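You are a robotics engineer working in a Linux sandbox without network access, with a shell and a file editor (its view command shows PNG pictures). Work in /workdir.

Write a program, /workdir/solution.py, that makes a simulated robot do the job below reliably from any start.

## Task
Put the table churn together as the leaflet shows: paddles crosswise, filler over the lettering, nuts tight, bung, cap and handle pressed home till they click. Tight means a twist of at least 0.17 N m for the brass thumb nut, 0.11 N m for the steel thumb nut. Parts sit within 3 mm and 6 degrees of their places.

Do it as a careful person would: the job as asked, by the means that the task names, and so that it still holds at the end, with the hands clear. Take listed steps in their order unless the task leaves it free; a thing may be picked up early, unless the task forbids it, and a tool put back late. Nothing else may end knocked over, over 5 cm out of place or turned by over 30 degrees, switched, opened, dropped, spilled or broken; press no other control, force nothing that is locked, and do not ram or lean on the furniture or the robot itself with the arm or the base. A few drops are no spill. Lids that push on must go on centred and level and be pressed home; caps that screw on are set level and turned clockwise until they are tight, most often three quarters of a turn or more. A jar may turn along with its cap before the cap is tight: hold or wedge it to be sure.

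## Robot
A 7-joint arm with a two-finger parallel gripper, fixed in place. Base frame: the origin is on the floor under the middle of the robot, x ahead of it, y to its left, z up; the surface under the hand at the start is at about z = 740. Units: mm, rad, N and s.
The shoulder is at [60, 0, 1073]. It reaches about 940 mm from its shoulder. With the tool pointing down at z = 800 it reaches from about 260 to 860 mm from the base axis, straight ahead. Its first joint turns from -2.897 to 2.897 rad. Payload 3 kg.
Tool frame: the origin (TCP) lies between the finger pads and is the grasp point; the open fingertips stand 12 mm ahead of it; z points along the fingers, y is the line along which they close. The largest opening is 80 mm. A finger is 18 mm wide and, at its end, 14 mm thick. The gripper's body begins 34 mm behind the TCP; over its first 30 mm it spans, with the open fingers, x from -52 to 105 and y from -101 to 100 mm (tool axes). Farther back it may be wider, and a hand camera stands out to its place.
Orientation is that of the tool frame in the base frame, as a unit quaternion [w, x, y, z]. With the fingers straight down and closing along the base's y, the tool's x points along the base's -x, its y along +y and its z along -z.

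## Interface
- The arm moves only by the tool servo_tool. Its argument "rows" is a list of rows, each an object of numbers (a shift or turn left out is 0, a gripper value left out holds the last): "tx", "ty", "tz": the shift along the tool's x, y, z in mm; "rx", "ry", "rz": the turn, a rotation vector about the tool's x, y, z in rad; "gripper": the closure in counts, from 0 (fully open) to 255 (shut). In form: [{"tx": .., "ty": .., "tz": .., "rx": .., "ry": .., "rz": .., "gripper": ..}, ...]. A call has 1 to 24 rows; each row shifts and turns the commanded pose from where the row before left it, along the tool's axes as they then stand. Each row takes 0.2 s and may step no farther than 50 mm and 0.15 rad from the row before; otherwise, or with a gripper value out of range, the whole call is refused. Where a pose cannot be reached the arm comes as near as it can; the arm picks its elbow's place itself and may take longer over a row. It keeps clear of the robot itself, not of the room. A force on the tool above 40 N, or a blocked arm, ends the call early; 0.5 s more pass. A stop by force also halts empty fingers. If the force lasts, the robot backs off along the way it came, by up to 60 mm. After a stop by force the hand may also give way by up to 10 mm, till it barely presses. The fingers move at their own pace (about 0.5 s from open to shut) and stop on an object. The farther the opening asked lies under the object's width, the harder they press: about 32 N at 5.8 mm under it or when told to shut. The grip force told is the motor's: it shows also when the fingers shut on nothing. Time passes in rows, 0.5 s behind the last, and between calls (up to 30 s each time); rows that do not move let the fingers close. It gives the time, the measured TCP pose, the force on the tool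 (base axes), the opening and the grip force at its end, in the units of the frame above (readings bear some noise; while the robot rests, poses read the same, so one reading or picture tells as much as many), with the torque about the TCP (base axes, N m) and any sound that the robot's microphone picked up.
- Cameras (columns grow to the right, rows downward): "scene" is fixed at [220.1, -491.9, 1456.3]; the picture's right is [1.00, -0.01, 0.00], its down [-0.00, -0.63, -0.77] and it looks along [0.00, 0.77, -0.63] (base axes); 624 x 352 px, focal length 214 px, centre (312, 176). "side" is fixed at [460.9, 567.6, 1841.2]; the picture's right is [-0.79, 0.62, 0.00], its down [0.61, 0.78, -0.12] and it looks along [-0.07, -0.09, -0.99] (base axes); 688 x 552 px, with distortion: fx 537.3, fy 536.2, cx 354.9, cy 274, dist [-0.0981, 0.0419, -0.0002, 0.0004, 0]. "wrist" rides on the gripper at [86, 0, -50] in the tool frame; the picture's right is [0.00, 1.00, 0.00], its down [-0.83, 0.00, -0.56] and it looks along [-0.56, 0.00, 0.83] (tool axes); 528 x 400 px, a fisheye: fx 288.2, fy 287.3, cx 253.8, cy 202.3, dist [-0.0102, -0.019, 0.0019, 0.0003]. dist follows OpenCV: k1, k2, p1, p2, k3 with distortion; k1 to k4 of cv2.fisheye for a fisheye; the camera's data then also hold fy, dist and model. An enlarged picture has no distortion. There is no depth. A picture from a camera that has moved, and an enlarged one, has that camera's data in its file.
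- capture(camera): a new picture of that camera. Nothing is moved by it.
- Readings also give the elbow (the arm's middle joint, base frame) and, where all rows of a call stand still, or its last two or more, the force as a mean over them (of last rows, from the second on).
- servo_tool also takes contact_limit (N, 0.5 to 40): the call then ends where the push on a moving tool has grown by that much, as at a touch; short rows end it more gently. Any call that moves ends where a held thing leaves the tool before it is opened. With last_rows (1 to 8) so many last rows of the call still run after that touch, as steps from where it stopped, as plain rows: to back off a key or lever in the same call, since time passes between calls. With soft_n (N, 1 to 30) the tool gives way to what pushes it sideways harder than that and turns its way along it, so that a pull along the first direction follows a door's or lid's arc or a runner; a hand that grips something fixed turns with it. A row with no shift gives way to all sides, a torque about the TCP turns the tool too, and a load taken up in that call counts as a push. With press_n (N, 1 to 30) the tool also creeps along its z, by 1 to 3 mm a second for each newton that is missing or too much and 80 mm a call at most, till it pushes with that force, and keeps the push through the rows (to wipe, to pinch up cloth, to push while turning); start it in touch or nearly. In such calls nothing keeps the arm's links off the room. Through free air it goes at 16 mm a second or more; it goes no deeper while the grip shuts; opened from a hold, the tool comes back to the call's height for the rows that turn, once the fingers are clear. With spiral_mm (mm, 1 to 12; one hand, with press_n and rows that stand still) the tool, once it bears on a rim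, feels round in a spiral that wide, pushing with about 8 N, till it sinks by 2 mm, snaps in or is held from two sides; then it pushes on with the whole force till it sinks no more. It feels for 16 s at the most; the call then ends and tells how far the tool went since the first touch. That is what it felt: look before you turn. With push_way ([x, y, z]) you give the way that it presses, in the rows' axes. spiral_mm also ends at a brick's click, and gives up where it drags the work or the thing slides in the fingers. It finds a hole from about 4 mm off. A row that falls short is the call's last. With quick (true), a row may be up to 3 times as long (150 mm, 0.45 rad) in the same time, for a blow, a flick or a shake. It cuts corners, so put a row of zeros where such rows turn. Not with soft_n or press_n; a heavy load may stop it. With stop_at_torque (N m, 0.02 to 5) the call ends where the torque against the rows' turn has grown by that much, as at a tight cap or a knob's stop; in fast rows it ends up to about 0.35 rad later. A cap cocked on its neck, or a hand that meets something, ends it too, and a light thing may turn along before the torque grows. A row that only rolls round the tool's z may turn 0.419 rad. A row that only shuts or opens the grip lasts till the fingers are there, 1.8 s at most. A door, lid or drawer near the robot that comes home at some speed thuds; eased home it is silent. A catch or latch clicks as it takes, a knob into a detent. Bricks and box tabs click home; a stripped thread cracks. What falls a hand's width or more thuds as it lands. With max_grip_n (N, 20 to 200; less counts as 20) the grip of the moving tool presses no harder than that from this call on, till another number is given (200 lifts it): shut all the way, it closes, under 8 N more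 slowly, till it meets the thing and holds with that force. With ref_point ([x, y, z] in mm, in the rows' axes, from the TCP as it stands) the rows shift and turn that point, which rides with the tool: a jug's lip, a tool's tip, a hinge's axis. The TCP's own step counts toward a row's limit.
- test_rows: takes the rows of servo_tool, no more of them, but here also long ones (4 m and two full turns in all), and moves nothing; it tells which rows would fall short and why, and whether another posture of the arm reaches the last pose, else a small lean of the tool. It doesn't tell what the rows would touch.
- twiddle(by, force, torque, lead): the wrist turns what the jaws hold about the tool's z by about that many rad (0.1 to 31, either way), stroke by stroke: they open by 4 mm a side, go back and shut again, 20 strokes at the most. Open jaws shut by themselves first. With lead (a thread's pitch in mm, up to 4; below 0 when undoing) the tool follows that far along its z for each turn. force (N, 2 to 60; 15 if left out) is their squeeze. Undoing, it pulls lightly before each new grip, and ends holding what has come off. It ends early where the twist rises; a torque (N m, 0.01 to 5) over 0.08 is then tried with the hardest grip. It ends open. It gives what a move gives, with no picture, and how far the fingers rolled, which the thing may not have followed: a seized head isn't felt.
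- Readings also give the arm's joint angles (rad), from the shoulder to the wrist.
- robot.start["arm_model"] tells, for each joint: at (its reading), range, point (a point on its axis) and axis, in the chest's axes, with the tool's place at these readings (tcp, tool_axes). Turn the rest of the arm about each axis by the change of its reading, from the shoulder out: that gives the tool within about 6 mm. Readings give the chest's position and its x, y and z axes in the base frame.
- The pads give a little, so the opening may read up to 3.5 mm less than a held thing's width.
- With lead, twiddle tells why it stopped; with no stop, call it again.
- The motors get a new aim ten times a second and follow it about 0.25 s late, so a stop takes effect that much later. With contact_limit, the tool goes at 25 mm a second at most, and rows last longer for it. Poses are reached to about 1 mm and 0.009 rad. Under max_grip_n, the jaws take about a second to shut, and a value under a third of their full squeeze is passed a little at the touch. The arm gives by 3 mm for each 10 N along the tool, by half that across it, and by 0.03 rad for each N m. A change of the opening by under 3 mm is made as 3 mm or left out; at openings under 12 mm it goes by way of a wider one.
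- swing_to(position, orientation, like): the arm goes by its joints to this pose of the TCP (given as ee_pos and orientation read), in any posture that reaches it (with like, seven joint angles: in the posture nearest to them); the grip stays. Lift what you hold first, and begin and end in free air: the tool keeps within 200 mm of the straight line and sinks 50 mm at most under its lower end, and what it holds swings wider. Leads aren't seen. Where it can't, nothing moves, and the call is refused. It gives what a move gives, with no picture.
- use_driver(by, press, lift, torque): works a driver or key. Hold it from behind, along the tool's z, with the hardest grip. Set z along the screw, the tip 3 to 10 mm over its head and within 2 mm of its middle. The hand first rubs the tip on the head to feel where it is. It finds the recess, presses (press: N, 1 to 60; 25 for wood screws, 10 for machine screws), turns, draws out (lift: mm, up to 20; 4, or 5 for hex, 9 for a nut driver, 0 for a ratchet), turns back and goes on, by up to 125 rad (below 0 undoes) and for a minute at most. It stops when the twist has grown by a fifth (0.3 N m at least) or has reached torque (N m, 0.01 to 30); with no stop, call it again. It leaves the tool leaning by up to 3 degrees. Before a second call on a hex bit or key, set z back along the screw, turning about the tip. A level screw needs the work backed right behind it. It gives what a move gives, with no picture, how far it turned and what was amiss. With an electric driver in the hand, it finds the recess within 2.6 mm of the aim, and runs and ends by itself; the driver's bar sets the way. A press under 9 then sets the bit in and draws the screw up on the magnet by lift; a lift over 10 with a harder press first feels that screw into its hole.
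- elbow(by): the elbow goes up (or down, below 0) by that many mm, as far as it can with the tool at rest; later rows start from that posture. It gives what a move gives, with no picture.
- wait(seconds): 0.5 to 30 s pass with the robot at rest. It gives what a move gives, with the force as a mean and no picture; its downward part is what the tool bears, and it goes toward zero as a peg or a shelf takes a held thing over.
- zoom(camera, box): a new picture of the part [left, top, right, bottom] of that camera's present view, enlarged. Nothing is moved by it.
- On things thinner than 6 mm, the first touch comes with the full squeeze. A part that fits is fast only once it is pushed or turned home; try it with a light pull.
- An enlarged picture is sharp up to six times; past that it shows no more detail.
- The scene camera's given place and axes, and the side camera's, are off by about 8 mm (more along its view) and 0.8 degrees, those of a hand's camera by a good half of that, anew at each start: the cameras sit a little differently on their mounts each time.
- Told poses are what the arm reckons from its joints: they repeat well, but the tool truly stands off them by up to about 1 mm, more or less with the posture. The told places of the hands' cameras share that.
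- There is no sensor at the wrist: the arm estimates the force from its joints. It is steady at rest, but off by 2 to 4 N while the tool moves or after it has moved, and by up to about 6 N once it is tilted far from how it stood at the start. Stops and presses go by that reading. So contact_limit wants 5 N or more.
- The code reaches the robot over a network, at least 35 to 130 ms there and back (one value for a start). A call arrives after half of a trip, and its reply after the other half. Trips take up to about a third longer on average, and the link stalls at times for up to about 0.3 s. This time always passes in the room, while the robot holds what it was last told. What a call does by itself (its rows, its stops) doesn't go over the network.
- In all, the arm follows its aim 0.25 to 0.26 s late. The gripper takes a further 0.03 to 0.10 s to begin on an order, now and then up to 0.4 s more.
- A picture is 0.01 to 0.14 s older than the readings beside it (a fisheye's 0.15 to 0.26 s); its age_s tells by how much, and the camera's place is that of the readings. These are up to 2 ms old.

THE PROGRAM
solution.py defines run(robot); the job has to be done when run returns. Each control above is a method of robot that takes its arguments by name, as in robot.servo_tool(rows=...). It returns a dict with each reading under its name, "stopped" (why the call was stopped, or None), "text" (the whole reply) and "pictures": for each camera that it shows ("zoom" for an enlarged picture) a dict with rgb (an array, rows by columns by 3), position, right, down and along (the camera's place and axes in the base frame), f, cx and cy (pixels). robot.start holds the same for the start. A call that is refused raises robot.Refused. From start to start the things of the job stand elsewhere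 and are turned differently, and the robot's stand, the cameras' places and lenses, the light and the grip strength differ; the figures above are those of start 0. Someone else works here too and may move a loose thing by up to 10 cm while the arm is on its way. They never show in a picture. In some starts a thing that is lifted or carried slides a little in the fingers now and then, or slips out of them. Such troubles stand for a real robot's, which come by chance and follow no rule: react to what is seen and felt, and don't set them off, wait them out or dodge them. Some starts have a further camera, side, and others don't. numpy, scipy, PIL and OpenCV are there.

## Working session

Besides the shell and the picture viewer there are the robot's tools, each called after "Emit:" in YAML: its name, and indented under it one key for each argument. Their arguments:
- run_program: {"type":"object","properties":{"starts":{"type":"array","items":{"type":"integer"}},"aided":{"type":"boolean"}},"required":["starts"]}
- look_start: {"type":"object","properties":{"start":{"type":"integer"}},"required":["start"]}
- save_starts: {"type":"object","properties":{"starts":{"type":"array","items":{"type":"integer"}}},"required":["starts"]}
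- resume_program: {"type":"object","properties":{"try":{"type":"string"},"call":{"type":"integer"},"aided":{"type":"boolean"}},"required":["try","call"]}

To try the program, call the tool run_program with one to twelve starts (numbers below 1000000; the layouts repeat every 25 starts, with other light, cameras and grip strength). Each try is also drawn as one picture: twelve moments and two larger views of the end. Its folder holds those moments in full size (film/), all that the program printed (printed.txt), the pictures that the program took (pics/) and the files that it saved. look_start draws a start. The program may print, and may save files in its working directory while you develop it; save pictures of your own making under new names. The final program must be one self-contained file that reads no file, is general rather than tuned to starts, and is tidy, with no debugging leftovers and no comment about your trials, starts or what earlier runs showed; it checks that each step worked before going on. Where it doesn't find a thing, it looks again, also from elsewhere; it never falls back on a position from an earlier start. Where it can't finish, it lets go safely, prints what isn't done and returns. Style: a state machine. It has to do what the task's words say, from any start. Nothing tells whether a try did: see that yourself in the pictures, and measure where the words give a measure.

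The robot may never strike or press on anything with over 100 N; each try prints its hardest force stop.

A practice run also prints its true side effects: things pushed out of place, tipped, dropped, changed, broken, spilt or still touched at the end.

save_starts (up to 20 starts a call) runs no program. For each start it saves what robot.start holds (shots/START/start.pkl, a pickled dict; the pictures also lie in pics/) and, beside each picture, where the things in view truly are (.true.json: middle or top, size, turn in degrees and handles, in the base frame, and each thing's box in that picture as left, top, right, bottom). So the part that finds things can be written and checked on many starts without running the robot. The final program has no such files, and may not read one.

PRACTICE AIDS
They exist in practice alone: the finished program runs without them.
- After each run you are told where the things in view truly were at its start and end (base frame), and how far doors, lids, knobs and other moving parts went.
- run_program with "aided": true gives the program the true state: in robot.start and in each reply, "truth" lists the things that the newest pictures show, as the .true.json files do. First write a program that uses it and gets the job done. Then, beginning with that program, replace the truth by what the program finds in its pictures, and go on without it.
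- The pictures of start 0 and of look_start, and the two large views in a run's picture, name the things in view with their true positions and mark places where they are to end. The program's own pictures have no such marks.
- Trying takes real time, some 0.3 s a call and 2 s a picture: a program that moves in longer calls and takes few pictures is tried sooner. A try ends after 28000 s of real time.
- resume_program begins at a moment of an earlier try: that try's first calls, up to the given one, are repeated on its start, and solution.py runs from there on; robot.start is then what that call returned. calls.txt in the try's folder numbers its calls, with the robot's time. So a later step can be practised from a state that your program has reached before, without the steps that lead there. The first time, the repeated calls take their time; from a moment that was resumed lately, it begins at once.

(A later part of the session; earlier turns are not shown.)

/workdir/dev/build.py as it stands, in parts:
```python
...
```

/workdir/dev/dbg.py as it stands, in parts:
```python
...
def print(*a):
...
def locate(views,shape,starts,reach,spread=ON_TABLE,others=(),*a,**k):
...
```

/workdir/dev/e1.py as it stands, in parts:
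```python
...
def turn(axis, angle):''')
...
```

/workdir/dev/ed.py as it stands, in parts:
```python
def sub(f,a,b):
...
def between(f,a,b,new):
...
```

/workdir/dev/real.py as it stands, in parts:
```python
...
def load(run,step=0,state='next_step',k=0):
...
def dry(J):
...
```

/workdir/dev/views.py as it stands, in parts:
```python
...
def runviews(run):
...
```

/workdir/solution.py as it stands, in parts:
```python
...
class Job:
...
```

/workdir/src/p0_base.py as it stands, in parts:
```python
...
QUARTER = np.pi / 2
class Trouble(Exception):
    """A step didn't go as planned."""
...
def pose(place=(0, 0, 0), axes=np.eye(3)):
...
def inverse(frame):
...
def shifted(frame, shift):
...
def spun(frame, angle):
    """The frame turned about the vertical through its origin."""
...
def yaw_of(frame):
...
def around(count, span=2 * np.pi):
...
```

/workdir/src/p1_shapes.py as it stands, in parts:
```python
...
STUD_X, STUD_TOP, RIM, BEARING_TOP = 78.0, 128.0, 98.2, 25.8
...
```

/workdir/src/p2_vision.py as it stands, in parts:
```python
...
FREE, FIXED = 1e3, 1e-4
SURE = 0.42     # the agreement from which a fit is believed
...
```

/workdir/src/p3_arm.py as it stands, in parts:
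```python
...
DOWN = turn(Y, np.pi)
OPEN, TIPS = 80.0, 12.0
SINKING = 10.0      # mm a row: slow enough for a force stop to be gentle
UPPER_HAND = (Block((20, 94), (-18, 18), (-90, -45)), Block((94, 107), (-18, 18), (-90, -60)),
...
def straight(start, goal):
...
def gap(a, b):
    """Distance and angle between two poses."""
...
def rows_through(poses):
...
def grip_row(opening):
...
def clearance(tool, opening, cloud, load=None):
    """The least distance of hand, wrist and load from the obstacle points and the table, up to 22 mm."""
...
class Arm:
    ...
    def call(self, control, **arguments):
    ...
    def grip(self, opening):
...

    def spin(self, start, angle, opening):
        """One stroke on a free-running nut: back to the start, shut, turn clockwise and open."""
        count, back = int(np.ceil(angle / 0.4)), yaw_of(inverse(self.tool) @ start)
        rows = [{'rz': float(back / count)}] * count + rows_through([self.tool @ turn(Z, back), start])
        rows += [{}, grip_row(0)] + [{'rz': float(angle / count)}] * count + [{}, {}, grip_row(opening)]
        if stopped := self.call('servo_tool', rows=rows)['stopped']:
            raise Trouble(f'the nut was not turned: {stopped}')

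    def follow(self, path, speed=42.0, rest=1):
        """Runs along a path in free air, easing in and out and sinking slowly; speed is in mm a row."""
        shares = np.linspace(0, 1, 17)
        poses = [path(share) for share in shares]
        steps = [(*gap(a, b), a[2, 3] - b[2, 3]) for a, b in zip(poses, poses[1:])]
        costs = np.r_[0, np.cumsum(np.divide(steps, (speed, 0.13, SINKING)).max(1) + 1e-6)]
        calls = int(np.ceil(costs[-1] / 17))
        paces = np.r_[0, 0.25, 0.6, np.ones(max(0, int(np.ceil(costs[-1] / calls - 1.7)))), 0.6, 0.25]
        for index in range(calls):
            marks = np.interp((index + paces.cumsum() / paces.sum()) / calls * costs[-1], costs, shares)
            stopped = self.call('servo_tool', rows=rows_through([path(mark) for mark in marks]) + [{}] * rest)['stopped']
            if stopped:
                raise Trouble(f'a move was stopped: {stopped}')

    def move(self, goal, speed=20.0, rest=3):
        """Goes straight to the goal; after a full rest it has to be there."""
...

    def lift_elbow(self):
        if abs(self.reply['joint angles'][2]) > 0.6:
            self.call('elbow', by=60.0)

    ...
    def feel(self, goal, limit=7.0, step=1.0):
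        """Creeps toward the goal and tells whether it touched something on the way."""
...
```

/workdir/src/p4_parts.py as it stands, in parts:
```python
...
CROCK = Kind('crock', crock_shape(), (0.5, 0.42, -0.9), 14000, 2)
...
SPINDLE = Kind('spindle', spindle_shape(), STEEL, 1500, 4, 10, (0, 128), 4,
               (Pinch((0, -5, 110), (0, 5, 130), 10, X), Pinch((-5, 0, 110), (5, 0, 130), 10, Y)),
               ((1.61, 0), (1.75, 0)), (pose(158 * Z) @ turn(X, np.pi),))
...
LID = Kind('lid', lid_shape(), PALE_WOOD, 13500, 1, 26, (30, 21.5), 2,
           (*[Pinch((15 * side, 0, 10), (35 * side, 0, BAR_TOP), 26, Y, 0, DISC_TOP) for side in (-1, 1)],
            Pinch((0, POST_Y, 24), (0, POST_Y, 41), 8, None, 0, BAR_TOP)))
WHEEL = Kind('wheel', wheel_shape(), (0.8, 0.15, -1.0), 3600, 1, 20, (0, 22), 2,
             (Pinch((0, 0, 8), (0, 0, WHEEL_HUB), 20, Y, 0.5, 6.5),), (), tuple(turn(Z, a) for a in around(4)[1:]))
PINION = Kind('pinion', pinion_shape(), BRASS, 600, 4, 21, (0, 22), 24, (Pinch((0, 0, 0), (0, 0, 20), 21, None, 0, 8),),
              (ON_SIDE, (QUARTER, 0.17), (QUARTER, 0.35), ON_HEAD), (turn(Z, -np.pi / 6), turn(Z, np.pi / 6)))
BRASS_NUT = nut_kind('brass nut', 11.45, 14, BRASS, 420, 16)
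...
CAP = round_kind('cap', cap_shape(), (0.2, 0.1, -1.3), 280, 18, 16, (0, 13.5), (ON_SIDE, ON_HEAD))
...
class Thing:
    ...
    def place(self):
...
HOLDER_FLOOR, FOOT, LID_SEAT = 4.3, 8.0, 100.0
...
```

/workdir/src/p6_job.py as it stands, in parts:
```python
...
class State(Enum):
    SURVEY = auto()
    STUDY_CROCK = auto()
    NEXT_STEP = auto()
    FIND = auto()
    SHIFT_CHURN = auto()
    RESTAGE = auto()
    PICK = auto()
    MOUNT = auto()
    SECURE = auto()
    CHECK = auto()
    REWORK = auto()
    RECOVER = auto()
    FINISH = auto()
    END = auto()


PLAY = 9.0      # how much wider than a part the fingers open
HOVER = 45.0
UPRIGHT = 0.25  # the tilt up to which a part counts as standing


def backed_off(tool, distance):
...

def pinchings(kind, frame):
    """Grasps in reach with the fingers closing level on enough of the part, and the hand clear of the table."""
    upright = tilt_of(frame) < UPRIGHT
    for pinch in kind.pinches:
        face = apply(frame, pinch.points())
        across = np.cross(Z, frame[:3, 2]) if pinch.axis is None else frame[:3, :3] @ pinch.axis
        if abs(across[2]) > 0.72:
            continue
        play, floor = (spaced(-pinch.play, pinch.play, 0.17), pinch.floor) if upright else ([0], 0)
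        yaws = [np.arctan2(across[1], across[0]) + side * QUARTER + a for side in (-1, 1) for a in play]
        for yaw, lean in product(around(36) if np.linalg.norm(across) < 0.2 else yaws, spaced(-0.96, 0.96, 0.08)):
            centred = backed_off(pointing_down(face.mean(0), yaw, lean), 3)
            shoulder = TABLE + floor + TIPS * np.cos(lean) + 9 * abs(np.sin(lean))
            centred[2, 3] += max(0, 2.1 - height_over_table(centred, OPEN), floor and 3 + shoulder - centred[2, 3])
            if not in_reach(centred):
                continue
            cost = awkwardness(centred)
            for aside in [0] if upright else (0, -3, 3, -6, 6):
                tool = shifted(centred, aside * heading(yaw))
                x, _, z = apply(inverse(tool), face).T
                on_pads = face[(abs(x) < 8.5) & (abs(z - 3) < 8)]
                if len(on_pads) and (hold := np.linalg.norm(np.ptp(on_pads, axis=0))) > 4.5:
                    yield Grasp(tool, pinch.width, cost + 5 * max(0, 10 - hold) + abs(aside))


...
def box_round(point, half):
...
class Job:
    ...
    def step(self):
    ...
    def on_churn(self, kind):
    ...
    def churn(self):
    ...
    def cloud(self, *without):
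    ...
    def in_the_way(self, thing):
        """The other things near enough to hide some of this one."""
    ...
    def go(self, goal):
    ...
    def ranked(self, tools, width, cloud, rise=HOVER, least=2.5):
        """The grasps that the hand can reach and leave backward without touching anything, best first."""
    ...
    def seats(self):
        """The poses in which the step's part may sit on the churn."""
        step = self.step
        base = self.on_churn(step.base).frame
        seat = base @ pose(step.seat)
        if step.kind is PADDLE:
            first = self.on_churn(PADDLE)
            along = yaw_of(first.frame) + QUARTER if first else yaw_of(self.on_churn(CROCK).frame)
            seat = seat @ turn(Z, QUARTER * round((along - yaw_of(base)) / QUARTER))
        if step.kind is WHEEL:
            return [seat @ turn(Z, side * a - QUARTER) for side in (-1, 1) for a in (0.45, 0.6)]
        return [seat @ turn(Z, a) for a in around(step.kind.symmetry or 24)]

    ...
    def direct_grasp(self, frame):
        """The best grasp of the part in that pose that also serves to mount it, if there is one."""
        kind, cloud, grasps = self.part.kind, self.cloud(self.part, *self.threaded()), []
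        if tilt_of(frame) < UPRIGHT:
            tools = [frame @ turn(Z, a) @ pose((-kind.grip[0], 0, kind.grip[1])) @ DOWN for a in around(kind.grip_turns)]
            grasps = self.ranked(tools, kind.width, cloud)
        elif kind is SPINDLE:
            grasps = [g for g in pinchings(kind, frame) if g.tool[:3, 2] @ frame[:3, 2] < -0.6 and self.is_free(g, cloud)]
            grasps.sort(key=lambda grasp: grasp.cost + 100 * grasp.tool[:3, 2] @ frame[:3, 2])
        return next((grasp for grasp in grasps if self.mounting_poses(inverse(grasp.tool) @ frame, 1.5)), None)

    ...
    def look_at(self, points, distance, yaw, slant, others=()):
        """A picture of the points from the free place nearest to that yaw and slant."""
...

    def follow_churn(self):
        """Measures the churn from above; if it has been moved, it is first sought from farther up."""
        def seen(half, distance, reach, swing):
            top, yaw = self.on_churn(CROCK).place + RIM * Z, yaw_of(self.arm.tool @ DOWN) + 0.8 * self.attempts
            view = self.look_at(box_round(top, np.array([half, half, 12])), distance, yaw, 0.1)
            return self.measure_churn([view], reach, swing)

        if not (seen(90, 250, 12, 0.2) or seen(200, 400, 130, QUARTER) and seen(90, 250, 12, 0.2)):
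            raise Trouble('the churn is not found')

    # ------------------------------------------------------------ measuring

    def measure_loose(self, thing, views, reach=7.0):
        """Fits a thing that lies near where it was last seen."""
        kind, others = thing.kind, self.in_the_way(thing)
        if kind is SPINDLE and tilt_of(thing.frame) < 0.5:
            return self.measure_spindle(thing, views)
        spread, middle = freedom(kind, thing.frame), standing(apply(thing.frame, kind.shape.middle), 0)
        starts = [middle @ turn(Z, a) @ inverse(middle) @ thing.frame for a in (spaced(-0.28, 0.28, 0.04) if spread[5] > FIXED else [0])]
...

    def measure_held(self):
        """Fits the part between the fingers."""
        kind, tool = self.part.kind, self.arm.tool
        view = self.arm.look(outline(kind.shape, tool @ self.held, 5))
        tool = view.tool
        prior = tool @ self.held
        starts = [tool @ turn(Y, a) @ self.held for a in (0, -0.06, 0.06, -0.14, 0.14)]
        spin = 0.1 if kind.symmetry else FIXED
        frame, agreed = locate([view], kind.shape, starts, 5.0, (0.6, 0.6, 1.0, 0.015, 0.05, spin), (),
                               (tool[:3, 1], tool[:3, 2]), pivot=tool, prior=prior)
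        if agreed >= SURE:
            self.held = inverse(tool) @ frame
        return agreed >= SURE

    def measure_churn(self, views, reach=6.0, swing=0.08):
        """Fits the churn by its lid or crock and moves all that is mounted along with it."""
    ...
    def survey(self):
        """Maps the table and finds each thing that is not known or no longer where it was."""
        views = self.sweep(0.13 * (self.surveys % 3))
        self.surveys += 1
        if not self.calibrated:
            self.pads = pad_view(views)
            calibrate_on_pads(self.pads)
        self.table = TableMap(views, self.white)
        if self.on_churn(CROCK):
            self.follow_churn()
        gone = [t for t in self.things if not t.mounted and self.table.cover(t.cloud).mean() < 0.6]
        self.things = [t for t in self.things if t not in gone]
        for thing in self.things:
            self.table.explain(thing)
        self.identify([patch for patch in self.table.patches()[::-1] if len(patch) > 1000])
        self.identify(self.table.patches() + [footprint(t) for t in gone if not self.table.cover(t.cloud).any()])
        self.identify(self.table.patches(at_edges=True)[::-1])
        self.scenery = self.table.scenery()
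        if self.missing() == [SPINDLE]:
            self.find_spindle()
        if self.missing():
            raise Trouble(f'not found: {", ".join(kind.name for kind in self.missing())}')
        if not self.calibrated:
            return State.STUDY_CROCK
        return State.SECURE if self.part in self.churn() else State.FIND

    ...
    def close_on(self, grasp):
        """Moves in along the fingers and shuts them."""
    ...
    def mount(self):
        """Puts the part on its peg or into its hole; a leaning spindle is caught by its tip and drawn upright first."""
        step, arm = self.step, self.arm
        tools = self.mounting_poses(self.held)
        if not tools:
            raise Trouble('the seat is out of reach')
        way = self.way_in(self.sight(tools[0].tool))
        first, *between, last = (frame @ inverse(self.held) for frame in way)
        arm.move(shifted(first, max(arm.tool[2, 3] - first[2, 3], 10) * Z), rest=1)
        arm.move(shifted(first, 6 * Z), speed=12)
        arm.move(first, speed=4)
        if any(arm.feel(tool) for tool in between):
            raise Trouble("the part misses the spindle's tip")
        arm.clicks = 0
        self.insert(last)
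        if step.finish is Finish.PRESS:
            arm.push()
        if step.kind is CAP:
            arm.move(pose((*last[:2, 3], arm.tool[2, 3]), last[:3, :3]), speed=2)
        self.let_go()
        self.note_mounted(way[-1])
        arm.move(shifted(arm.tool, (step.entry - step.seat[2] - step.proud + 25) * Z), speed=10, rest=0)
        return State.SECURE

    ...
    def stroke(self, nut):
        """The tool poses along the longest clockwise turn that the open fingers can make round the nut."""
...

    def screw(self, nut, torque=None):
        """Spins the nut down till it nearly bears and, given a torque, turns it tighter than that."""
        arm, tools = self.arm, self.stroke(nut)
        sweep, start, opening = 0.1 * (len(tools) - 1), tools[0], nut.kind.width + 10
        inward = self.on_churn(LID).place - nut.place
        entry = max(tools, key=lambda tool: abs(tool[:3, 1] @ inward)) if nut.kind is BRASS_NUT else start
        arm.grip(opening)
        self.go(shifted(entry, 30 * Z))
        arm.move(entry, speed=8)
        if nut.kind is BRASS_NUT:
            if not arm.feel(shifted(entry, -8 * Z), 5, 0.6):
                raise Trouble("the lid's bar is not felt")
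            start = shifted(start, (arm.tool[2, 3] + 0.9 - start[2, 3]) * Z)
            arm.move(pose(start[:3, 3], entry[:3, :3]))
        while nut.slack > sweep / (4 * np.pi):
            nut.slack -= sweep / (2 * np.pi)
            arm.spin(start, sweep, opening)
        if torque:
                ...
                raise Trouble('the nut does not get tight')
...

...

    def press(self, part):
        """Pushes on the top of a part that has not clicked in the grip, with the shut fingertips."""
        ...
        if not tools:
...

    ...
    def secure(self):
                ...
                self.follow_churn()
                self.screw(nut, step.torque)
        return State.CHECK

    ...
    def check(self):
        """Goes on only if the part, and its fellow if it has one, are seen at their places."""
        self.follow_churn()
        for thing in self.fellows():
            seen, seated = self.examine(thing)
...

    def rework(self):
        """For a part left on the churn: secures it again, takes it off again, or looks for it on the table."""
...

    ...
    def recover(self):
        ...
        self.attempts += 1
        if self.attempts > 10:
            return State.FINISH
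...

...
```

```bash
cd /workdir; grep -n "def hand_shape" -A16 src/p1_shapes.py; sed -n 1,30p dev/real.py
```

```text
285:def hand_shape(opening):
286-    """The gripper and its camera in the tool frame, with the edges of the finger pads."""
287-    blocks = [Block((-22, 22), (-104, 104), (-48, -34)), Block((-33, 33), (-104, 104), (-100, -48))]
288-    for side in (-1, 1):
289-        for half, (near, far), z in ((9, (0, 14.5), (-5, 12)), (10, (7, 19), (-15, -5)), (10.5, (12, 27), (-34, -15))):
290-            blocks.append(Block((-half, half), tuple(sorted(side * (opening / 2 + y) for y in (near, far))), z))
291-    shape = Shape(1.0, *blocks)
292-    for side in (-1, 1):
293-        face, back = side * opening / 2, side * (opening / 2 + 9.5)
294-        shape.line((9, back, -4), (9, back, 8))
295-        shape.line((9, face + side, 9.8), (9, back, 9.8))
296-        shape.line((-9, face + side * 1.5, -4.8), (-9, back - side * 2, -4.8))
297-    return shape
298-
299-
from lib import *
import zlib
KINDS={k.name:k for k in list(globals().values()) if isinstance(k,Kind)}
def load(run,step=0,state='next_step',k=0):
    run=sorted(glob.glob(f'/workdir/runs/{run}*'))[0]
    m=[m for m in pickle.load(open(run+'/log.pkl','rb'))['marks'] if (m['step'],m['state'])==(step,state)][k]; st=pickle.loads(m['blob'])
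    J=Job.__new__(Job); J.__dict__.update(st['d']); J.things=[Thing(KINDS[n],np.array(f),m) for n,f,m in st['things']]; J.part=None if st['part'] is None else J.things[st['part']]
    arm=J.arm=Arm.__new__(Arm); arm.mount=np.array(st['mount']); arm.tool=np.array(st['tool']); arm.opening=st['opening']
    J.table=TableMap.__new__(TableMap); J.table.covered=np.frombuffer(zlib.decompress(st['d']['tablez']),np.uint8).reshape(1100,1100).copy(); J.scenery=J.table.scenery(); return J
def dry(J):
    out=[]; ln=lambda t:np.degrees(np.arcsin(-t[2,0])).round()
    for J.index,step in enumerate(STEPS):
        J.moves=0
        for k in range(6):
            t=time.time(); st=J.find(); p=J.part
            if st is State.PICK: break
            if st is State.SHIFT_CHURN:
                try: g,s=J.plan_shift()
                except Trouble: out.append(f'FAIL {step.name} r={distance_out(p.place):.0f}'); break
                carry(J.churn(),pose(s)); out.append(f'SHIFT {step.name} {np.linalg.norm(s):.0f} {time.time()-t:.0f}s'); continue
            g,F=J.grasp,J.landing; tool=F@inverse(p.frame)@g.tool
            out.append(f'{step.name} r={distance_out(p.place):.0f} w{g.width:.0f} {ln(g.tool):.0f}>{ln(tool):.0f} t{tilt_of(F):.1f}')
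            p.frame=settled(p.kind,F)
        p.frame=J.seats()[0]; p.mounted=True
        if step.torque:
            for n in J.fellows():
                try:
                    if len(J.stroke(n))<9: out.append(f'stroke {step.name} {len(J.stroke(n))}')
                except Trouble: out.append(f'FAIL stroke {step.name}')
    return out
```

```bash
cd /workdir/dev; python3 build.py >/dev/null; cat > t_st.py <<'E'
from real import *
for run in ('034_start39','034_start26','034_start30','034_start25'):
    J=load(run,11,'secure'); nut=J.part; lid=J.on_churn(LID).frame; w=J.on_churn(WHEEL)
    T=J.stroke(nut); ang=lambda t:round(np.degrees(yaw_of(inverse(lid)@t@DOWN))+90)
    print(run,'pin',round(np.degrees(yaw_of(inverse(lid)@w.frame))),'finger axis start',ang(T[0]),'end',ang(T[-1]),len(T),'z',T[0][2,3], 'nut',nut.place.round(1))
    for t in (T[0],T[-1]):
        print('   ',{x.kind.name:round(float(clearance(t,nut.kind.width+10,x.cloud)),1) for x in J.churn() if x.kind in (CAP,PINION,WHEEL,BRASS_NUT)})
E
python3 t_st.py; cd ..; python3 dev/build.py dbg.py >/dev/null 2>&1 || (cd dev; python3 build.py dbg.py)
```

```text
034_start39 pin -125 finger axis start 10 end -65 14 z 899.6933814885737 nut [650.9 371.4 883.2]
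    {'wheel': 4.6, 'brass nut': 22.0, 'pinion': 22.0, 'cap': 22.0}
    {'wheel': 7.0, 'brass nut': 22.0, 'pinion': 7.6, 'cap': 4.3}
034_start26 pin -124 finger axis start 192 end 117 14 z 898.8837300319568 nut [522.8 419.3 882.4]
    {'wheel': 4.7, 'brass nut': 22.0, 'pinion': 22.0, 'cap': 22.0}
    {'wheel': 8.1, 'brass nut': 22.0, 'pinion': 8.0, 'cap': 4.3}
034_start30 pin -64 finger axis start 251 end 159 17 z 899.4694075011922 nut [642.8 355.3 883. ]
    {'wheel': 4.2, 'brass nut': 22.0, 'cap': 3.9, 'pinion': 8.0}
    {'wheel': 4.5, 'brass nut': 22.0, 'cap': 22.0, 'pinion': 22.0}
034_start25 pin -56 finger axis start 69 end -11 15 z 899.6502139117983 nut [511.3 460.1 883.2]
    {'wheel': 6.9, 'brass nut': 22.0, 'pinion': 8.2, 'cap': 4.2}
    {'wheel': 4.9, 'brass nut': 22.0, 'pinion': 22.0, 'cap': 22.0}
```

```bash
cd /workdir/dev; cp -r ../src src_bak5; cat ed.py; python3 - <<'E'
from ed import *
sub('p6',"""            return [seat @ turn(Z, side * a - QUARTER) for side in (-1, 1) for a in (0.45, 0.6)]""",
"""            return [seat @ turn(Z, a - QUARTER) for a in (0.45, 0.6)]""")
between('p3',"    def spin(self","    def follow(self",'''    def spin(self, start, angle, width):
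        """One stroke on a free-running nut of that width: open, back to the start, shut and turn clockwise."""
        count, back = int(np.ceil(angle / 0.4)), yaw_of(inverse(self.tool) @ start)
        rows = [grip_row(width + NUT_PLAY)] + [{'rz': float(back / count)}] * count + rows_through([self.tool @ turn(Z, back), start])
        rows += [{}, grip_row(0)] + [{'rz': float(angle / count)}] * count + [{}]
        if stopped := self.call('servo_tool', rows=rows)['stopped']:
            raise Trouble(f'the nut was not turned: {stopped}')
        if abs(self.opening - width) > 3:
            raise Trouble('the nut is not between the fingers')

''')
sub('p3',"OPEN, TIPS = 80.0, 12.0\n","OPEN, TIPS, NUT_PLAY = 80.0, 12.0, 10.0\n")
between('p6',"    def screw(self","    def press(self",'''    def reach_round(self, nut):
        """Brings the open fingers round the nut where it is now; gives the pose at which a stroke starts, and its angle."""
        self.follow_churn()
        arm, tools = self.arm, self.stroke(nut)
        start, inward = tools[0], self.on_churn(LID).place - nut.place
        entry = max(tools, key=lambda tool: abs(tool[:3, 1] @ inward)) if nut.kind is BRASS_NUT else start
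        arm.grip(nut.kind.width + NUT_PLAY)
        self.go(shifted(entry, 30 * Z))
        arm.move(entry, speed=8)
        if nut.kind is BRASS_NUT:
            if not arm.feel(shifted(entry, -8 * Z), 5, 0.6):
                raise Trouble("the lid's bar is not felt")
            start = shifted(start, (arm.tool[2, 3] + 0.9 - start[2, 3]) * Z)
            arm.move(pose(start[:3, 3], entry[:3, :3]))
        return start, 0.1 * (len(tools) - 1)

    def screw(self, nut, torque):
        """Spins the nut down till it nearly bears and, given a torque, turns it tighter than that."""
        arm, (start, sweep) = self.arm, self.reach_round(nut)
        while nut.slack > sweep / (4 * np.pi):
            arm.spin(start, sweep, nut.kind.width)
            nut.slack -= sweep / (2 * np.pi)
        arm.grip(nut.kind.width + NUT_PLAY)
        if torque:
            self.tighten(nut, start, sweep, torque)
        arm.rise(30)

    def tighten(self, nut, start, sweep, torque):
        """Strokes till the twist passes the torque, then one harder; a hand that is drawn aside is set anew."""
        for _ in range(round(2 * np.pi * 4 / sweep)):
            tight = self.twist(nut, start, sweep, 1.15 * torque)
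            if gap(self.arm.tool, start)[0] > 4:
                self.arm.rise(30)
                start, sweep = self.reach_round(nut)
            if tight:
                self.twist(nut, start, sweep, 1.45 * torque)
                return
        raise Trouble('the nut does not get tight')

    def twist(self, nut, start, sweep, torque):
        """One stroke on a nut that may get tight; tells whether the twist rose to the torque."""
        self.arm.follow(straight(self.arm.tool, start))
        stopped = self.arm.call('twiddle', by=sweep, force=25.0, torque=torque, lead=0.05)['stopped']
        if stopped and 'torque asked' not in stopped:
            raise Trouble(f'the nut was not turned: {stopped}')
        if self.arm.opening < nut.kind.width:
            raise Trouble('the nut is not between the fingers')
        return bool(stopped)

''')
sub('p6',"""                self.follow_churn()
                self.screw(nut, step.torque)""","""                self.screw(nut, step.torque)""")
sub('p3',"    def lift_elbow(self):",'''    def rise(self, height):
        """Goes slowly straight up, out from among the parts."""
        self.move(shifted(self.tool, height * Z), speed=10, rest=0)

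    def lift_elbow(self):''')
sub('p6',"arm.move(shifted(arm.tool, (step.entry - step.seat[2] - step.proud + 25) * Z), speed=10, rest=0)","arm.rise(step.entry - step.seat[2] - step.proud + 25)")
E
grep -n "def locate" -A32 ../src/p2_vision.py | head -70; grep -n "def cap_shape" -A14 ../src/p1_shapes.py
```

```text
def sub(f,a,b):
    f=f if '/' in f else __import__('glob').glob(f'/workdir/src/{f}_*.py')[0]
    s=open(f).read(); assert s.count(a)==1,(f,s.count(a),a); open(f,'w').write(s.replace(a,b))
def between(f,a,b,new):
    f=f if '/' in f else __import__('glob').glob(f'/workdir/src/{f}_*.py')[0]
    s=open(f).read(); assert s.count(a)==1,(f,s.count(a),a); i=s.index(a); j=s.index(b,i+1) if b else len(s); open(f,'w').write(s[:i]+new+s[j:])
158:def locate(views, shape, starts, reach, spread=ON_TABLE, others=(), ways=(X, Y), count=3, **options):
159-    """Searches the first view, fits in all of them and gives the best pose with its agreement."""
160-    guesses = search(views[0], shape, starts, reach, ways, others, count)
161-    fits = [fit(views, shape, guess, spread, others, **options) for guess in guesses]
162-    return max(fits, key=lambda item: item[1], default=(starts[0], 0.0))
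163-
164-
165-def pad_view(views):
166-    """From pictures of one framing: the dark finger pads alone, with all that is lighter wiped out."""
167-    view = copy.copy(views[0])
168-    lightest = np.max([v.image for v in views], 0).mean(2, keepdims=True)
169-    view.image, view._maps = np.minimum(lightest, 0.75 * np.median(lightest)).repeat(3, 2), {}
170-    return view
171-
172-
173-def calibrate_on_pads(view):
174-    """Shifts the camera's mount till the finger pads show where they are."""
175-    starts = [shifted(view.tool, depth * view.camera[:3, 2]) for depth in spaced(-14, 14, 2)]
176-    hand, agreed = locate([view], view.hand, starts, 12, (FREE,) * 3 + (FIXED,) * 3, (), view.camera[:3, :2].T, 6, radii=(3, 2, 2))
177-    if agreed > SURE:
178-        view.mount[:3, 3] -= apply(inverse(view.tool), hand[:3, 3])
179-    return agreed > SURE
180-
181-
182-def calibrate(views, pads, shape, frame):
183-    """Refines the camera's mount from views of one standing thing and of the finger pads."""
184-    mount, first, start = pads.mount, pads.mount.copy(), frame
185-    spread = (4, 4, 4, 0.015, 0.015, 0.015, FREE, FREE, 1.0, 0.002, 0.002, 1.0)
186-    for radius in (12, 9, 6, 4, 3, 2, 2):
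187-        blocks, pivot = [], pose(start[:3, 3])
188-        for view in views:
189-            rows, *rest = view.equations(shape, frame, (), radius, pivot)
190-            blocks.append((np.c_[-view.equations(shape, frame, (), radius, view.camera)[0], rows], *rest))
237:def cap_shape():
238-    shape = Shape(1.0, Round(9, (0, 13.6)), Round(4, (13, 16.5)))
239-    shape.ring(9, 0)
240-    shape.ring(9, 13.6)
241-    shape.skin((9, 0.5), (9, 13.1))
242-    return shape
243-
244-
245-def wheel_shape():
246-    spokes = Block((-26, 26), (-3.5, 3.5), (0, 5)), Block((-3.5, 3.5), (-26, 26), (0, 5))
247-    shape = Shape(1.8, Round(33, (0, 6.5), bores=(Round(25, THROUGH),)), Round(10, (0, WHEEL_HUB)), *spokes,
248-                  Block((9, 24), (-3.5, 3.5), (0, 13)), Round(6, (0, CRANK_BOSS), CRANK_X),
249-                  Round(3, (23, CRANK_TOP - 0.8), CRANK_X))
250-    shape.ring(25, 6.5)
251-    for angle in around(4)[1:]:
```

```bash
cd /workdir/dev; python3 - <<'E'
from ed import *
sub('p6',"""            arm.spin(start, sweep, nut.kind.width)
            nut.slack -= sweep / (2 * np.pi)
""","""            nut.slack -= sweep / (2 * np.pi)
            arm.spin(start, sweep, nut.kind.width)
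""")
E
python3 build.py >/dev/null; cat views.py; cat > t_cap.py <<'E'
from views import *
import sys
for run in sys.argv[1:]:
    V=runviews(run); V=V[0] if isinstance(V,tuple) else V
    L=pickle.load(open(glob.glob(f'/workdir/runs/{run}')[0]+'/log.pkl','rb'))
    n0=[m['n'] for m in L['marks'] if m['step']==10][0]; out=[]
    for f in L['fits']:
        if f['shape']=='lid' and f['views'][0]>n0 and len(f['views'])==1 and f['s']>.4 and f['reach']==12:
            v=V[f['views'][0]]; lid=f['T']; seat=shifted(lid,(FOOT+140-LID_SEAT)*Z)
            F,s=locate([v],CAP.shape,[seat],9,(FREE,FREE,0.5,0.001,0.001,FIXED),[])
            tr={t['name']:np.array(t['centre']) for t in L['views'][f['views'][0]]['truth']}
            t=(tr['spindle cap']-tr['churn crock'])[:2] if 'spindle cap' in tr and 'churn crock' in tr else np.full(2,np.nan)
            out.append(f"{f['views'][0]}: {s:.2f} {(F[:2,3]-lid[:2,3]).round(1)} true {t.round(1)}")
    print(run,' | '.join(out))
E
python3 t_cap.py 034_start39 034_start26 034_start28 034_start29 034_start30 034_start25 032_start11 032_start12
```

```text
from lib import *
KINDS={k.name:k for k in list(globals().values()) if isinstance(k,Kind)}
def runviews(run):
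    run=sorted(glob.glob(f'/workdir/runs/{run}*'))[0]; D=pickle.load(open(run+'/log.pkl','rb'))
    files=sorted(glob.glob(run+'/pics/*_zoom.png'),key=lambda f:int(f.split('/')[-1].split('_')[0]))[-len(D['views']):]
    assert len(files)==len(D['views']),(len(files),len(D['views']))
    class Lazy(dict):
        def __missing__(s,n):
            e=D['views'][n]; f=files[sorted(D['views']).index(n)]
            v=View(dict(rgb=cv2.imread(f)[...,::-1],f=e['f'],cx=e['c'][0]+.5,cy=e['c'][1]+.5),e['tool'],e['w'],e['mount'].copy(),e.get('load') and (KINDS[e['load'][0]].shape,e['load'][1]))
            v.truth=e['truth']; v.n=n; s[n]=v; return v
    return Lazy(),D
def others_of(f): return [(KINDS[n].shape,T) for n,T in f['others']]
034_start39 525: 0.57 [-0.1 -0.4] true [-1.  0.] | 555: 0.59 [-0.1 -0.5] true [-1.  0.] | 633: 0.64 [-5.6 -0.7] true [-6.  0.] | 640: 0.57 [-5.8 -0.8] true [-6.  0.] | 655: 0.52 [-5.6 -0.7] true [-6.  0.] | 709: 0.51 [-5.3 -0.8] true [-6.  0.]
034_start26 652: 0.70 [0.4 0.4] true [0. 1.] | 682: 0.43 [1.  0.2] true [1. 0.] | 726: 0.50 [ 0.7 -1. ] true [-1. -1.] | 776: 0.69 [-0.3 -1.9] true [-1. -1.]
034_start28 537: 0.45 [0.7 0.5] true [ 0. -1.] | 566: 0.44 [0.8 0.7] true [-1.  0.] | 610: 0.61 [-0.1 -0.3] true [0. 0.] | 661: 0.61 [-0.1 -0.2] true [0. 0.]
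034_start29 522: 0.68 [-0.7 -0.1] true [0. 0.] | 552: 0.50 [-0.1  0.7] true [0. 0.] | 591: 0.39 [ 0.2 -0. ] true [ 0. -1.] | 638: 0.60 [-0.8 -1. ] true [ 0. -1.]
034_start30 752: 0.46 [0.6 1. ] true [ 0. -1.] | 781: 0.46 [0.6 1. ] true [0. 0.] | 819: 0.60 [-0.   0.7] true [0. 0.] | 868: 0.60 [-0.2  0.9] true [-1.  0.]
034_start25 566: 0.54 [-0.3  0.2] true [-1.  1.] | 595: 0.62 [-0.2  0.3] true [0. 0.] | 638: 0.51 [-0.2  0.2] true [-1.  0.] | 707: 0.67 [-0.1  0.6] true [-1.  0.]
032_start11 508: 0.56 [0.5 0.6] true [1. 0.] | 539: 0.57 [0.4 0.6] true [0. 0.] | 585: 0.42 [-0.3 -0. ] true [0. 0.] | 649: 0.45 [-0.3  0. ] true [0. 0.] | 714: 0.53 [-0.4 -0. ] true [0. 0.]
032_start12 552: 0.56 [-0.1  0.1] true [1. 0.] | 599: 0.54 [-0.1 -0. ] true [1. 0.] | 637: 0.60 [-0.5 -0.2] true [0. 0.] | 685: 0.59 [-0.4 -0.4] true [0. 0.]
```

```bash
cd /workdir/dev; python3 - <<'E'
from ed import *
sub('p6',"""    CHECK = auto()
""","""    CHECK = auto()
    CENTRE_SPINDLE = auto()
""")
between('p6',"    def follow_churn(self):","    # ------------------------------------------------------------ measuring",'''    def follow_churn(self):
        """Measures the churn in a picture from above and gives that; if it has been moved, it is first sought from farther up."""
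        def seen(half, distance, reach, swing):
            top, yaw = self.on_churn(CROCK).place + RIM * Z, yaw_of(self.arm.tool @ DOWN) + 0.8 * self.attempts
            view = self.look_at(box_round(top, np.array([half, half, 12])), distance, yaw, 0.1)
            return self.measure_churn([view], reach, swing) and view

        view = seen(90, 250, 12, 0.2) or seen(200, 400, 130, QUARTER) and seen(90, 250, 12, 0.2)
        if not view:
            raise Trouble('the churn is not found')
        return view

''')
sub('p6','''    def measure_held(self):''','''    def measure_lean(self, view):
        """Fits the cap in a picture from above, and gives its way back to the lid's middle."""
        cap, middle = self.on_churn(CAP), self.on_churn(LID).place[:2]
        start = pose((*middle, cap.place[2]))
        frame, agreed = locate([view], CAP.shape, [start], 9, (FREE, FREE, 0.5, 0.001, 0.001, FIXED), self.in_the_way(cap))
        cap.frame = pose((*frame[:2, 3], cap.place[2])) if agreed >= SURE else start
        return start[:3, 3] - cap.place

    def measure_held(self):''')
sub('p6','''        """Goes on only if the part, and its fellow if it has one, are seen at their places."""
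        self.follow_churn()
''','''        """Goes on only if the spindle is seen upright, and the part, with its fellow if it has one, at its place."""
        view = self.follow_churn()
        if self.on_churn(CAP) and np.linalg.norm(self.measure_lean(view)) > 2.8:
            return State.CENTRE_SPINDLE
''')
sub('p6','''    def rework(self):''','''    def centre_spindle(self):
        """Draws a spindle that has been pushed aside upright by its cap, turning it by half a tooth to mesh the gears."""
        arm, cap = self.arm, self.on_churn(CAP)
        self.attempts += 1
        grasps = self.ranked(top_grips(CAP, cap.frame), CAP.width, self.cloud(cap, self.on_churn(SPINDLE)))
        if not grasps or self.attempts > ATTEMPTS:
            raise Trouble('the spindle leans')
        arm.grip(CAP.width + PLAY)
        self.go(backed_off(grasps[0].tool, HOVER))
        self.close_on(grasps[0])
        arm.move(spun(pose((*self.on_churn(LID).place[:2], arm.tool[2, 3]), arm.tool[:3, :3]), np.pi / 12), speed=1)
        arm.grip(CAP.width + PLAY)
        arm.rise(HOVER)
        return State.CHECK

    def rework(self):''')
sub('p6',"if self.attempts > 10:","if self.attempts > ATTEMPTS:")
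sub('p6',"HOVER = 45.0\n","HOVER = 45.0\nATTEMPTS = 10   # at one step\n")
sub('p6','''            tools = [frame @ turn(Z, a) @ pose((-kind.grip[0], 0, kind.grip[1])) @ DOWN for a in around(kind.grip_turns)]
            grasps = self.ranked(tools, kind.width, cloud)
''','''            grasps = self.ranked(top_grips(kind, frame), kind.width, cloud)
''')
sub('p6','''def pinchings(kind, frame):''','''def top_grips(kind, frame):
    """The tool poses that take a standing part from straight above."""
    return [frame @ turn(Z, a) @ pose((-kind.grip[0], 0, kind.grip[1])) @ DOWN for a in around(kind.grip_turns)]


def pinchings(kind, frame):''')
E
python3 build.py; python3 lint.py; grep -n "class View" -A12 ../src/p2_vision.py | head -30; cat > t_cap.py <<'E'
from views import *
from real import load
import sys
for run in sys.argv[1:]:
    V,L=runviews(run)
    n0=[m['n'] for m in L['marks'] if m['step']==9 and m['state']=='check'][0]; out=[]
    for f in L['fits']:
        if f['shape']=='lid' and f['views'][0]>n0 and len(f['views'])==1 and f['s']>.4 and f['reach']==12:
            n=f['views'][0]; m=[m for m in L['marks'] if m['n']<n][-1]
            if m['state']!='check': continue
            k=[x for x in L['marks'] if (x['step'],x['state'])==(m['step'],'check')].index(m)
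            J=load(run,m['step'],'check',k); v=V[n]; J.measure_churn([v],12,.2); d=-J.measure_lean(v)
            tr={t['name']:np.array(t['centre']) for t in v.truth}
            t=(tr['spindle cap']-tr['churn crock'])[:2] if 'spindle cap' in tr and 'churn crock' in tr else np.full(2,np.nan)
            cap=J.on_churn(CAP); g=J.ranked(top_grips(CAP, cap.frame), CAP.width, J.cloud(cap, J.on_churn(SPINDLE)))
            out.append(f"{m['step']}: {np.linalg.norm(d):.1f} err {np.linalg.norm(d[:2]-t):.1f} g{len(g)}")
    print(run,' | '.join(out))
E
python3 t_cap.py 034_start39 034_start26 034_start28 034_start29 034_start30 034_start25 032_start11 032_start12 032_start13 032_start16 032_start24 030_start8 030_start18 030_start20 030_start21 030_start22 030_start23
```

```text
2114 lines
longest line 143
8:class View:
9-    """An enlarged wrist picture with the tool's pose; the mount is shared and refined in place."""
10-
11-    def __init__(self, picture, tool, opening, mount, load=None):
12-        self.image = picture['rgb'].astype(np.float32)
13-        self.focal, self.centre = picture['f'], np.array([picture['cx'], picture['cy']]) - 0.5
14-        self.tool, self.mount, self.hand = tool, mount, hand_shape(round(opening, 1))
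15-        self.blinds = [(self.hand, tool)] + ([(load[0], tool @ load[1])] if load else [])
16-        self._maps = {}
17-
18-    @property
19-    def camera(self):
20-        return self.tool @ self.mount
034_start39 9: 0.5 err 1.0 g22 | 10: 0.4 err 1.0 g16 | 11: 5.7 err 0.8 g18 | 12: 5.4 err 1.1 g14
034_start26 9: 0.6 err 1.6 g21 | 10: 0.6 err 0.7 g13 | 11: 1.2 err 1.7 g13 | 12: 1.9 err 1.1 g9
034_start28 9: 0.4 err 0.8 g21 | 10: 0.7 err 1.5 g14 | 11: 0.3 err 0.3 g14 | 12: 0.3 err 0.3 g10
034_start29 9: 0.5 err 0.5 g22 | 10: 0.7 err 0.7 g14 | 11: 0.0 err 1.0 g14 | 12: 1.2 err 0.8 g10
034_start30 9: 0.0 err 1.0 g21 | 10: 1.1 err 2.0 g14 | 11: 0.7 err 0.7 g14 | 12: 0.9 err 1.2 g6
034_start25 9: 0.6 err 1.0 g21 | 10: 0.4 err 1.0 g13 | 11: 0.3 err 0.9 g13 | 12: 0.6 err 1.0 g9
032_start11 9: 0.0 err 1.4 g21 | 10: 0.8 err 0.8 g15 | 11: 0.3 err 0.3 g15 | 12: 0.4 err 0.4 g10
032_start12 9: 0.5 err 1.3 g21 | 10: 0.2 err 1.1 g16 | 11: 0.5 err 0.5 g16 | 12: 0.4 err 0.4 g12
032_start13 9: 0.9 err 0.5 g21 | 10: 0.8 err 0.6 g16 | 11: 0.4 err 0.4 g16 | 12: 0.4 err 0.4 g10
032_start16 9: 0.2 err 0.2 g21 | 10: 0.5 err 0.5 g13 | 11: 0.5 err 1.7 g13 | 12: 0.6 err 1.7 g9
032_start24 9: 0.9 err 1.4 g21 | 10: 0.8 err 1.5 g14 | 11: 0.2 err 0.2 g14 | 12: 0.9 err 0.9 g8
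030_start8 9: 1.3 err 1.3 g21 | 10: 1.0 err 1.0 g13 | 11: 1.0 err 1.5 g13 | 12: 1.1 err 1.4 g6
030_start18 9: 0.5 err 0.6 g21 | 10: 0.6 err 0.5 g12 | 11: 0.8 err 1.0 g14 | 12: 1.1 err 1.2 g8
030_start20 9: 1.1 err 1.1 g21 | 10: 1.3 err 1.3 g16 | 11: 1.3 err 1.3 g16 | 12: 1.3 err 1.3 g10
030_start21 9: 0.8 err 0.8 g21 | 10: 0.6 err 0.6 g13 | 11: 0.3 err 0.7 g13 | 12: 0.0 err 0.0 g7
030_start22 9: 0.6 err 0.8 g21 | 10: 0.5 err 0.8 g13 | 11: 0.5 err 0.5 g13 | 12: 0.6 err 0.6 g7
030_start23 9: 1.3 err 1.3 g21 | 10: 1.1 err 1.1 g15 | 11: 1.0 err 1.0 g15 | 12: 0.4 err 1.3 g6
```

```bash
cd /workdir/dev; cat > t_dry.py <<'E'
from real import *
import sys
done=set()
for r in sorted(glob.glob('/workdir/runs/0[23]*'))[::-1]:
    n=int(r.split('start')[1])%25
    if n in done or n%2!=int(sys.argv[1]): continue
    try: J=load(r.split('/')[-1],0,'next_step')
    except Exception as e: continue
    if len(J.things)<15: continue
    done.add(n); t=time.time()
    try: o=dry(J)
    except Exception as e: o=['EXC '+repr(e)]
    print(n,r[-11:],[x for x in o if x.startswith(('FAIL','SHIFT','stroke','wheel','EXC'))],len(o),f'{time.time()-t:.0f}s',flush=True)
E
(timeout 560 python3 t_dry.py 0 > o1.txt 2>&1 & timeout 560 python3 t_dry.py 1 > o2.txt 2>&1; wait); cat o1.txt o2.txt
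```

```text
14 034_start39 [] 2 3s
4 034_start29 [] 2 3s
0 034_start25 [] 3 3s
24 032_start24 [] 2 3s
16 032_start16 [] 3 4s
12 032_start12 [] 2 3s
8 /030_start8 ['SHIFT spindle 47 0s'] 5 4s
22 030_start22 [] 4 3s
20 030_start20 ['SHIFT wheel 47 36s', 'wheel r=699 w20 28>28 t0.0'] 4 38s
18 030_start18 [] 4 5s
2 /029_start2 ['SHIFT cap 47 63s'] 6 67s
10 029_start10 ['SHIFT steel nut 35 12s'] 4 15s
6 /026_start6 [] 1 2s
5 034_start30 ['SHIFT first brass nut 35 20s', 'wheel r=555 w20 0>0 t0.0'] 7 25s
3 034_start28 [] 2 2s
1 034_start26 ['wheel r=703 w20 5>5 t0.0'] 5 4s
13 032_start13 [] 5 7s
11 032_start11 [] 2 3s
23 030_start23 [] 1 2s
21 030_start21 ['SHIFT handle 20 8s'] 5 13s
19 029_start19 [] 1 2s
17 029_start17 [] 5 5s
9 /028_start9 [] 3 4s
7 /028_start7 [] 3 3s
15 028_start15 [] 3 3s
```

```bash
cd /workdir/dev; cat drop.py; cat > lean.py <<'E'
# ---- practice: push the spindle aside on purpose
_check=Job.check; LEANED=set()
def check_(self):
    if self.index in (10,12) and self.index not in LEANED:
        LEANED.add(self.index); self.follow_churn(); arm,cap,lid=self.arm,self.on_churn(CAP),self.on_churn(LID)
        g=self.ranked(top_grips(CAP,cap.frame),CAP.width,self.cloud(cap,self.on_churn(SPINDLE)))[0]
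        arm.grip(CAP.width+PLAY); self.go(backed_off(g.tool,HOVER)); self.close_on(g)
        arm.move(shifted(arm.tool,-5.5*lid.frame[:3,1]),speed=1); arm.move(spun(arm.tool,0.2),speed=1); arm.grip(CAP.width+PLAY); arm.rise(HOVER); print('LEANED')
    return _check(self)
Job.check=check_
_lean=Job.measure_lean
def lean_(self,view):
    d=_lean(self,view); print('   lean',d.round(1)); return d
Job.measure_lean=lean_
E
python3 build.py dbg.py lean.py; cd ..; python3 -c "import ast;ast.parse(open('solution.py').read())"
```

```text
# ---- practice only: lets each part fall once, to exercise the recovery
_pick=Job.pick; DROPPED=set(); LIMIT=9000; SKIP=()
def pick_(self):
    state=_pick(self)
    if state is State.MOUNT and self.index not in DROPPED and self.index not in SKIP:
        DROPPED.add(self.index); arm=self.arm; rng=np.random.default_rng(int(abs(self.part.place[0])*7)+self.index)
        lean=rng.uniform(-.4,.4)*(.4 if self.part.kind in (LID,WHEEL,SPINDLE) else 1)
        arm.move(drawn_in(shifted(arm.tool,rng.uniform(20,160)*Z),EASY_STRETCH),rest=1)
        arm.move(drawn_in(arm.tool@turn(Y,lean),FULL_STRETCH),rest=1); arm.grip(OPEN)
        print(f'   dropped from {arm.tool[:3,3].round()} lean {lean:.2f}')
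        raise Trouble('DROP')
    return state
Job.pick=pick_
2259 lines
```

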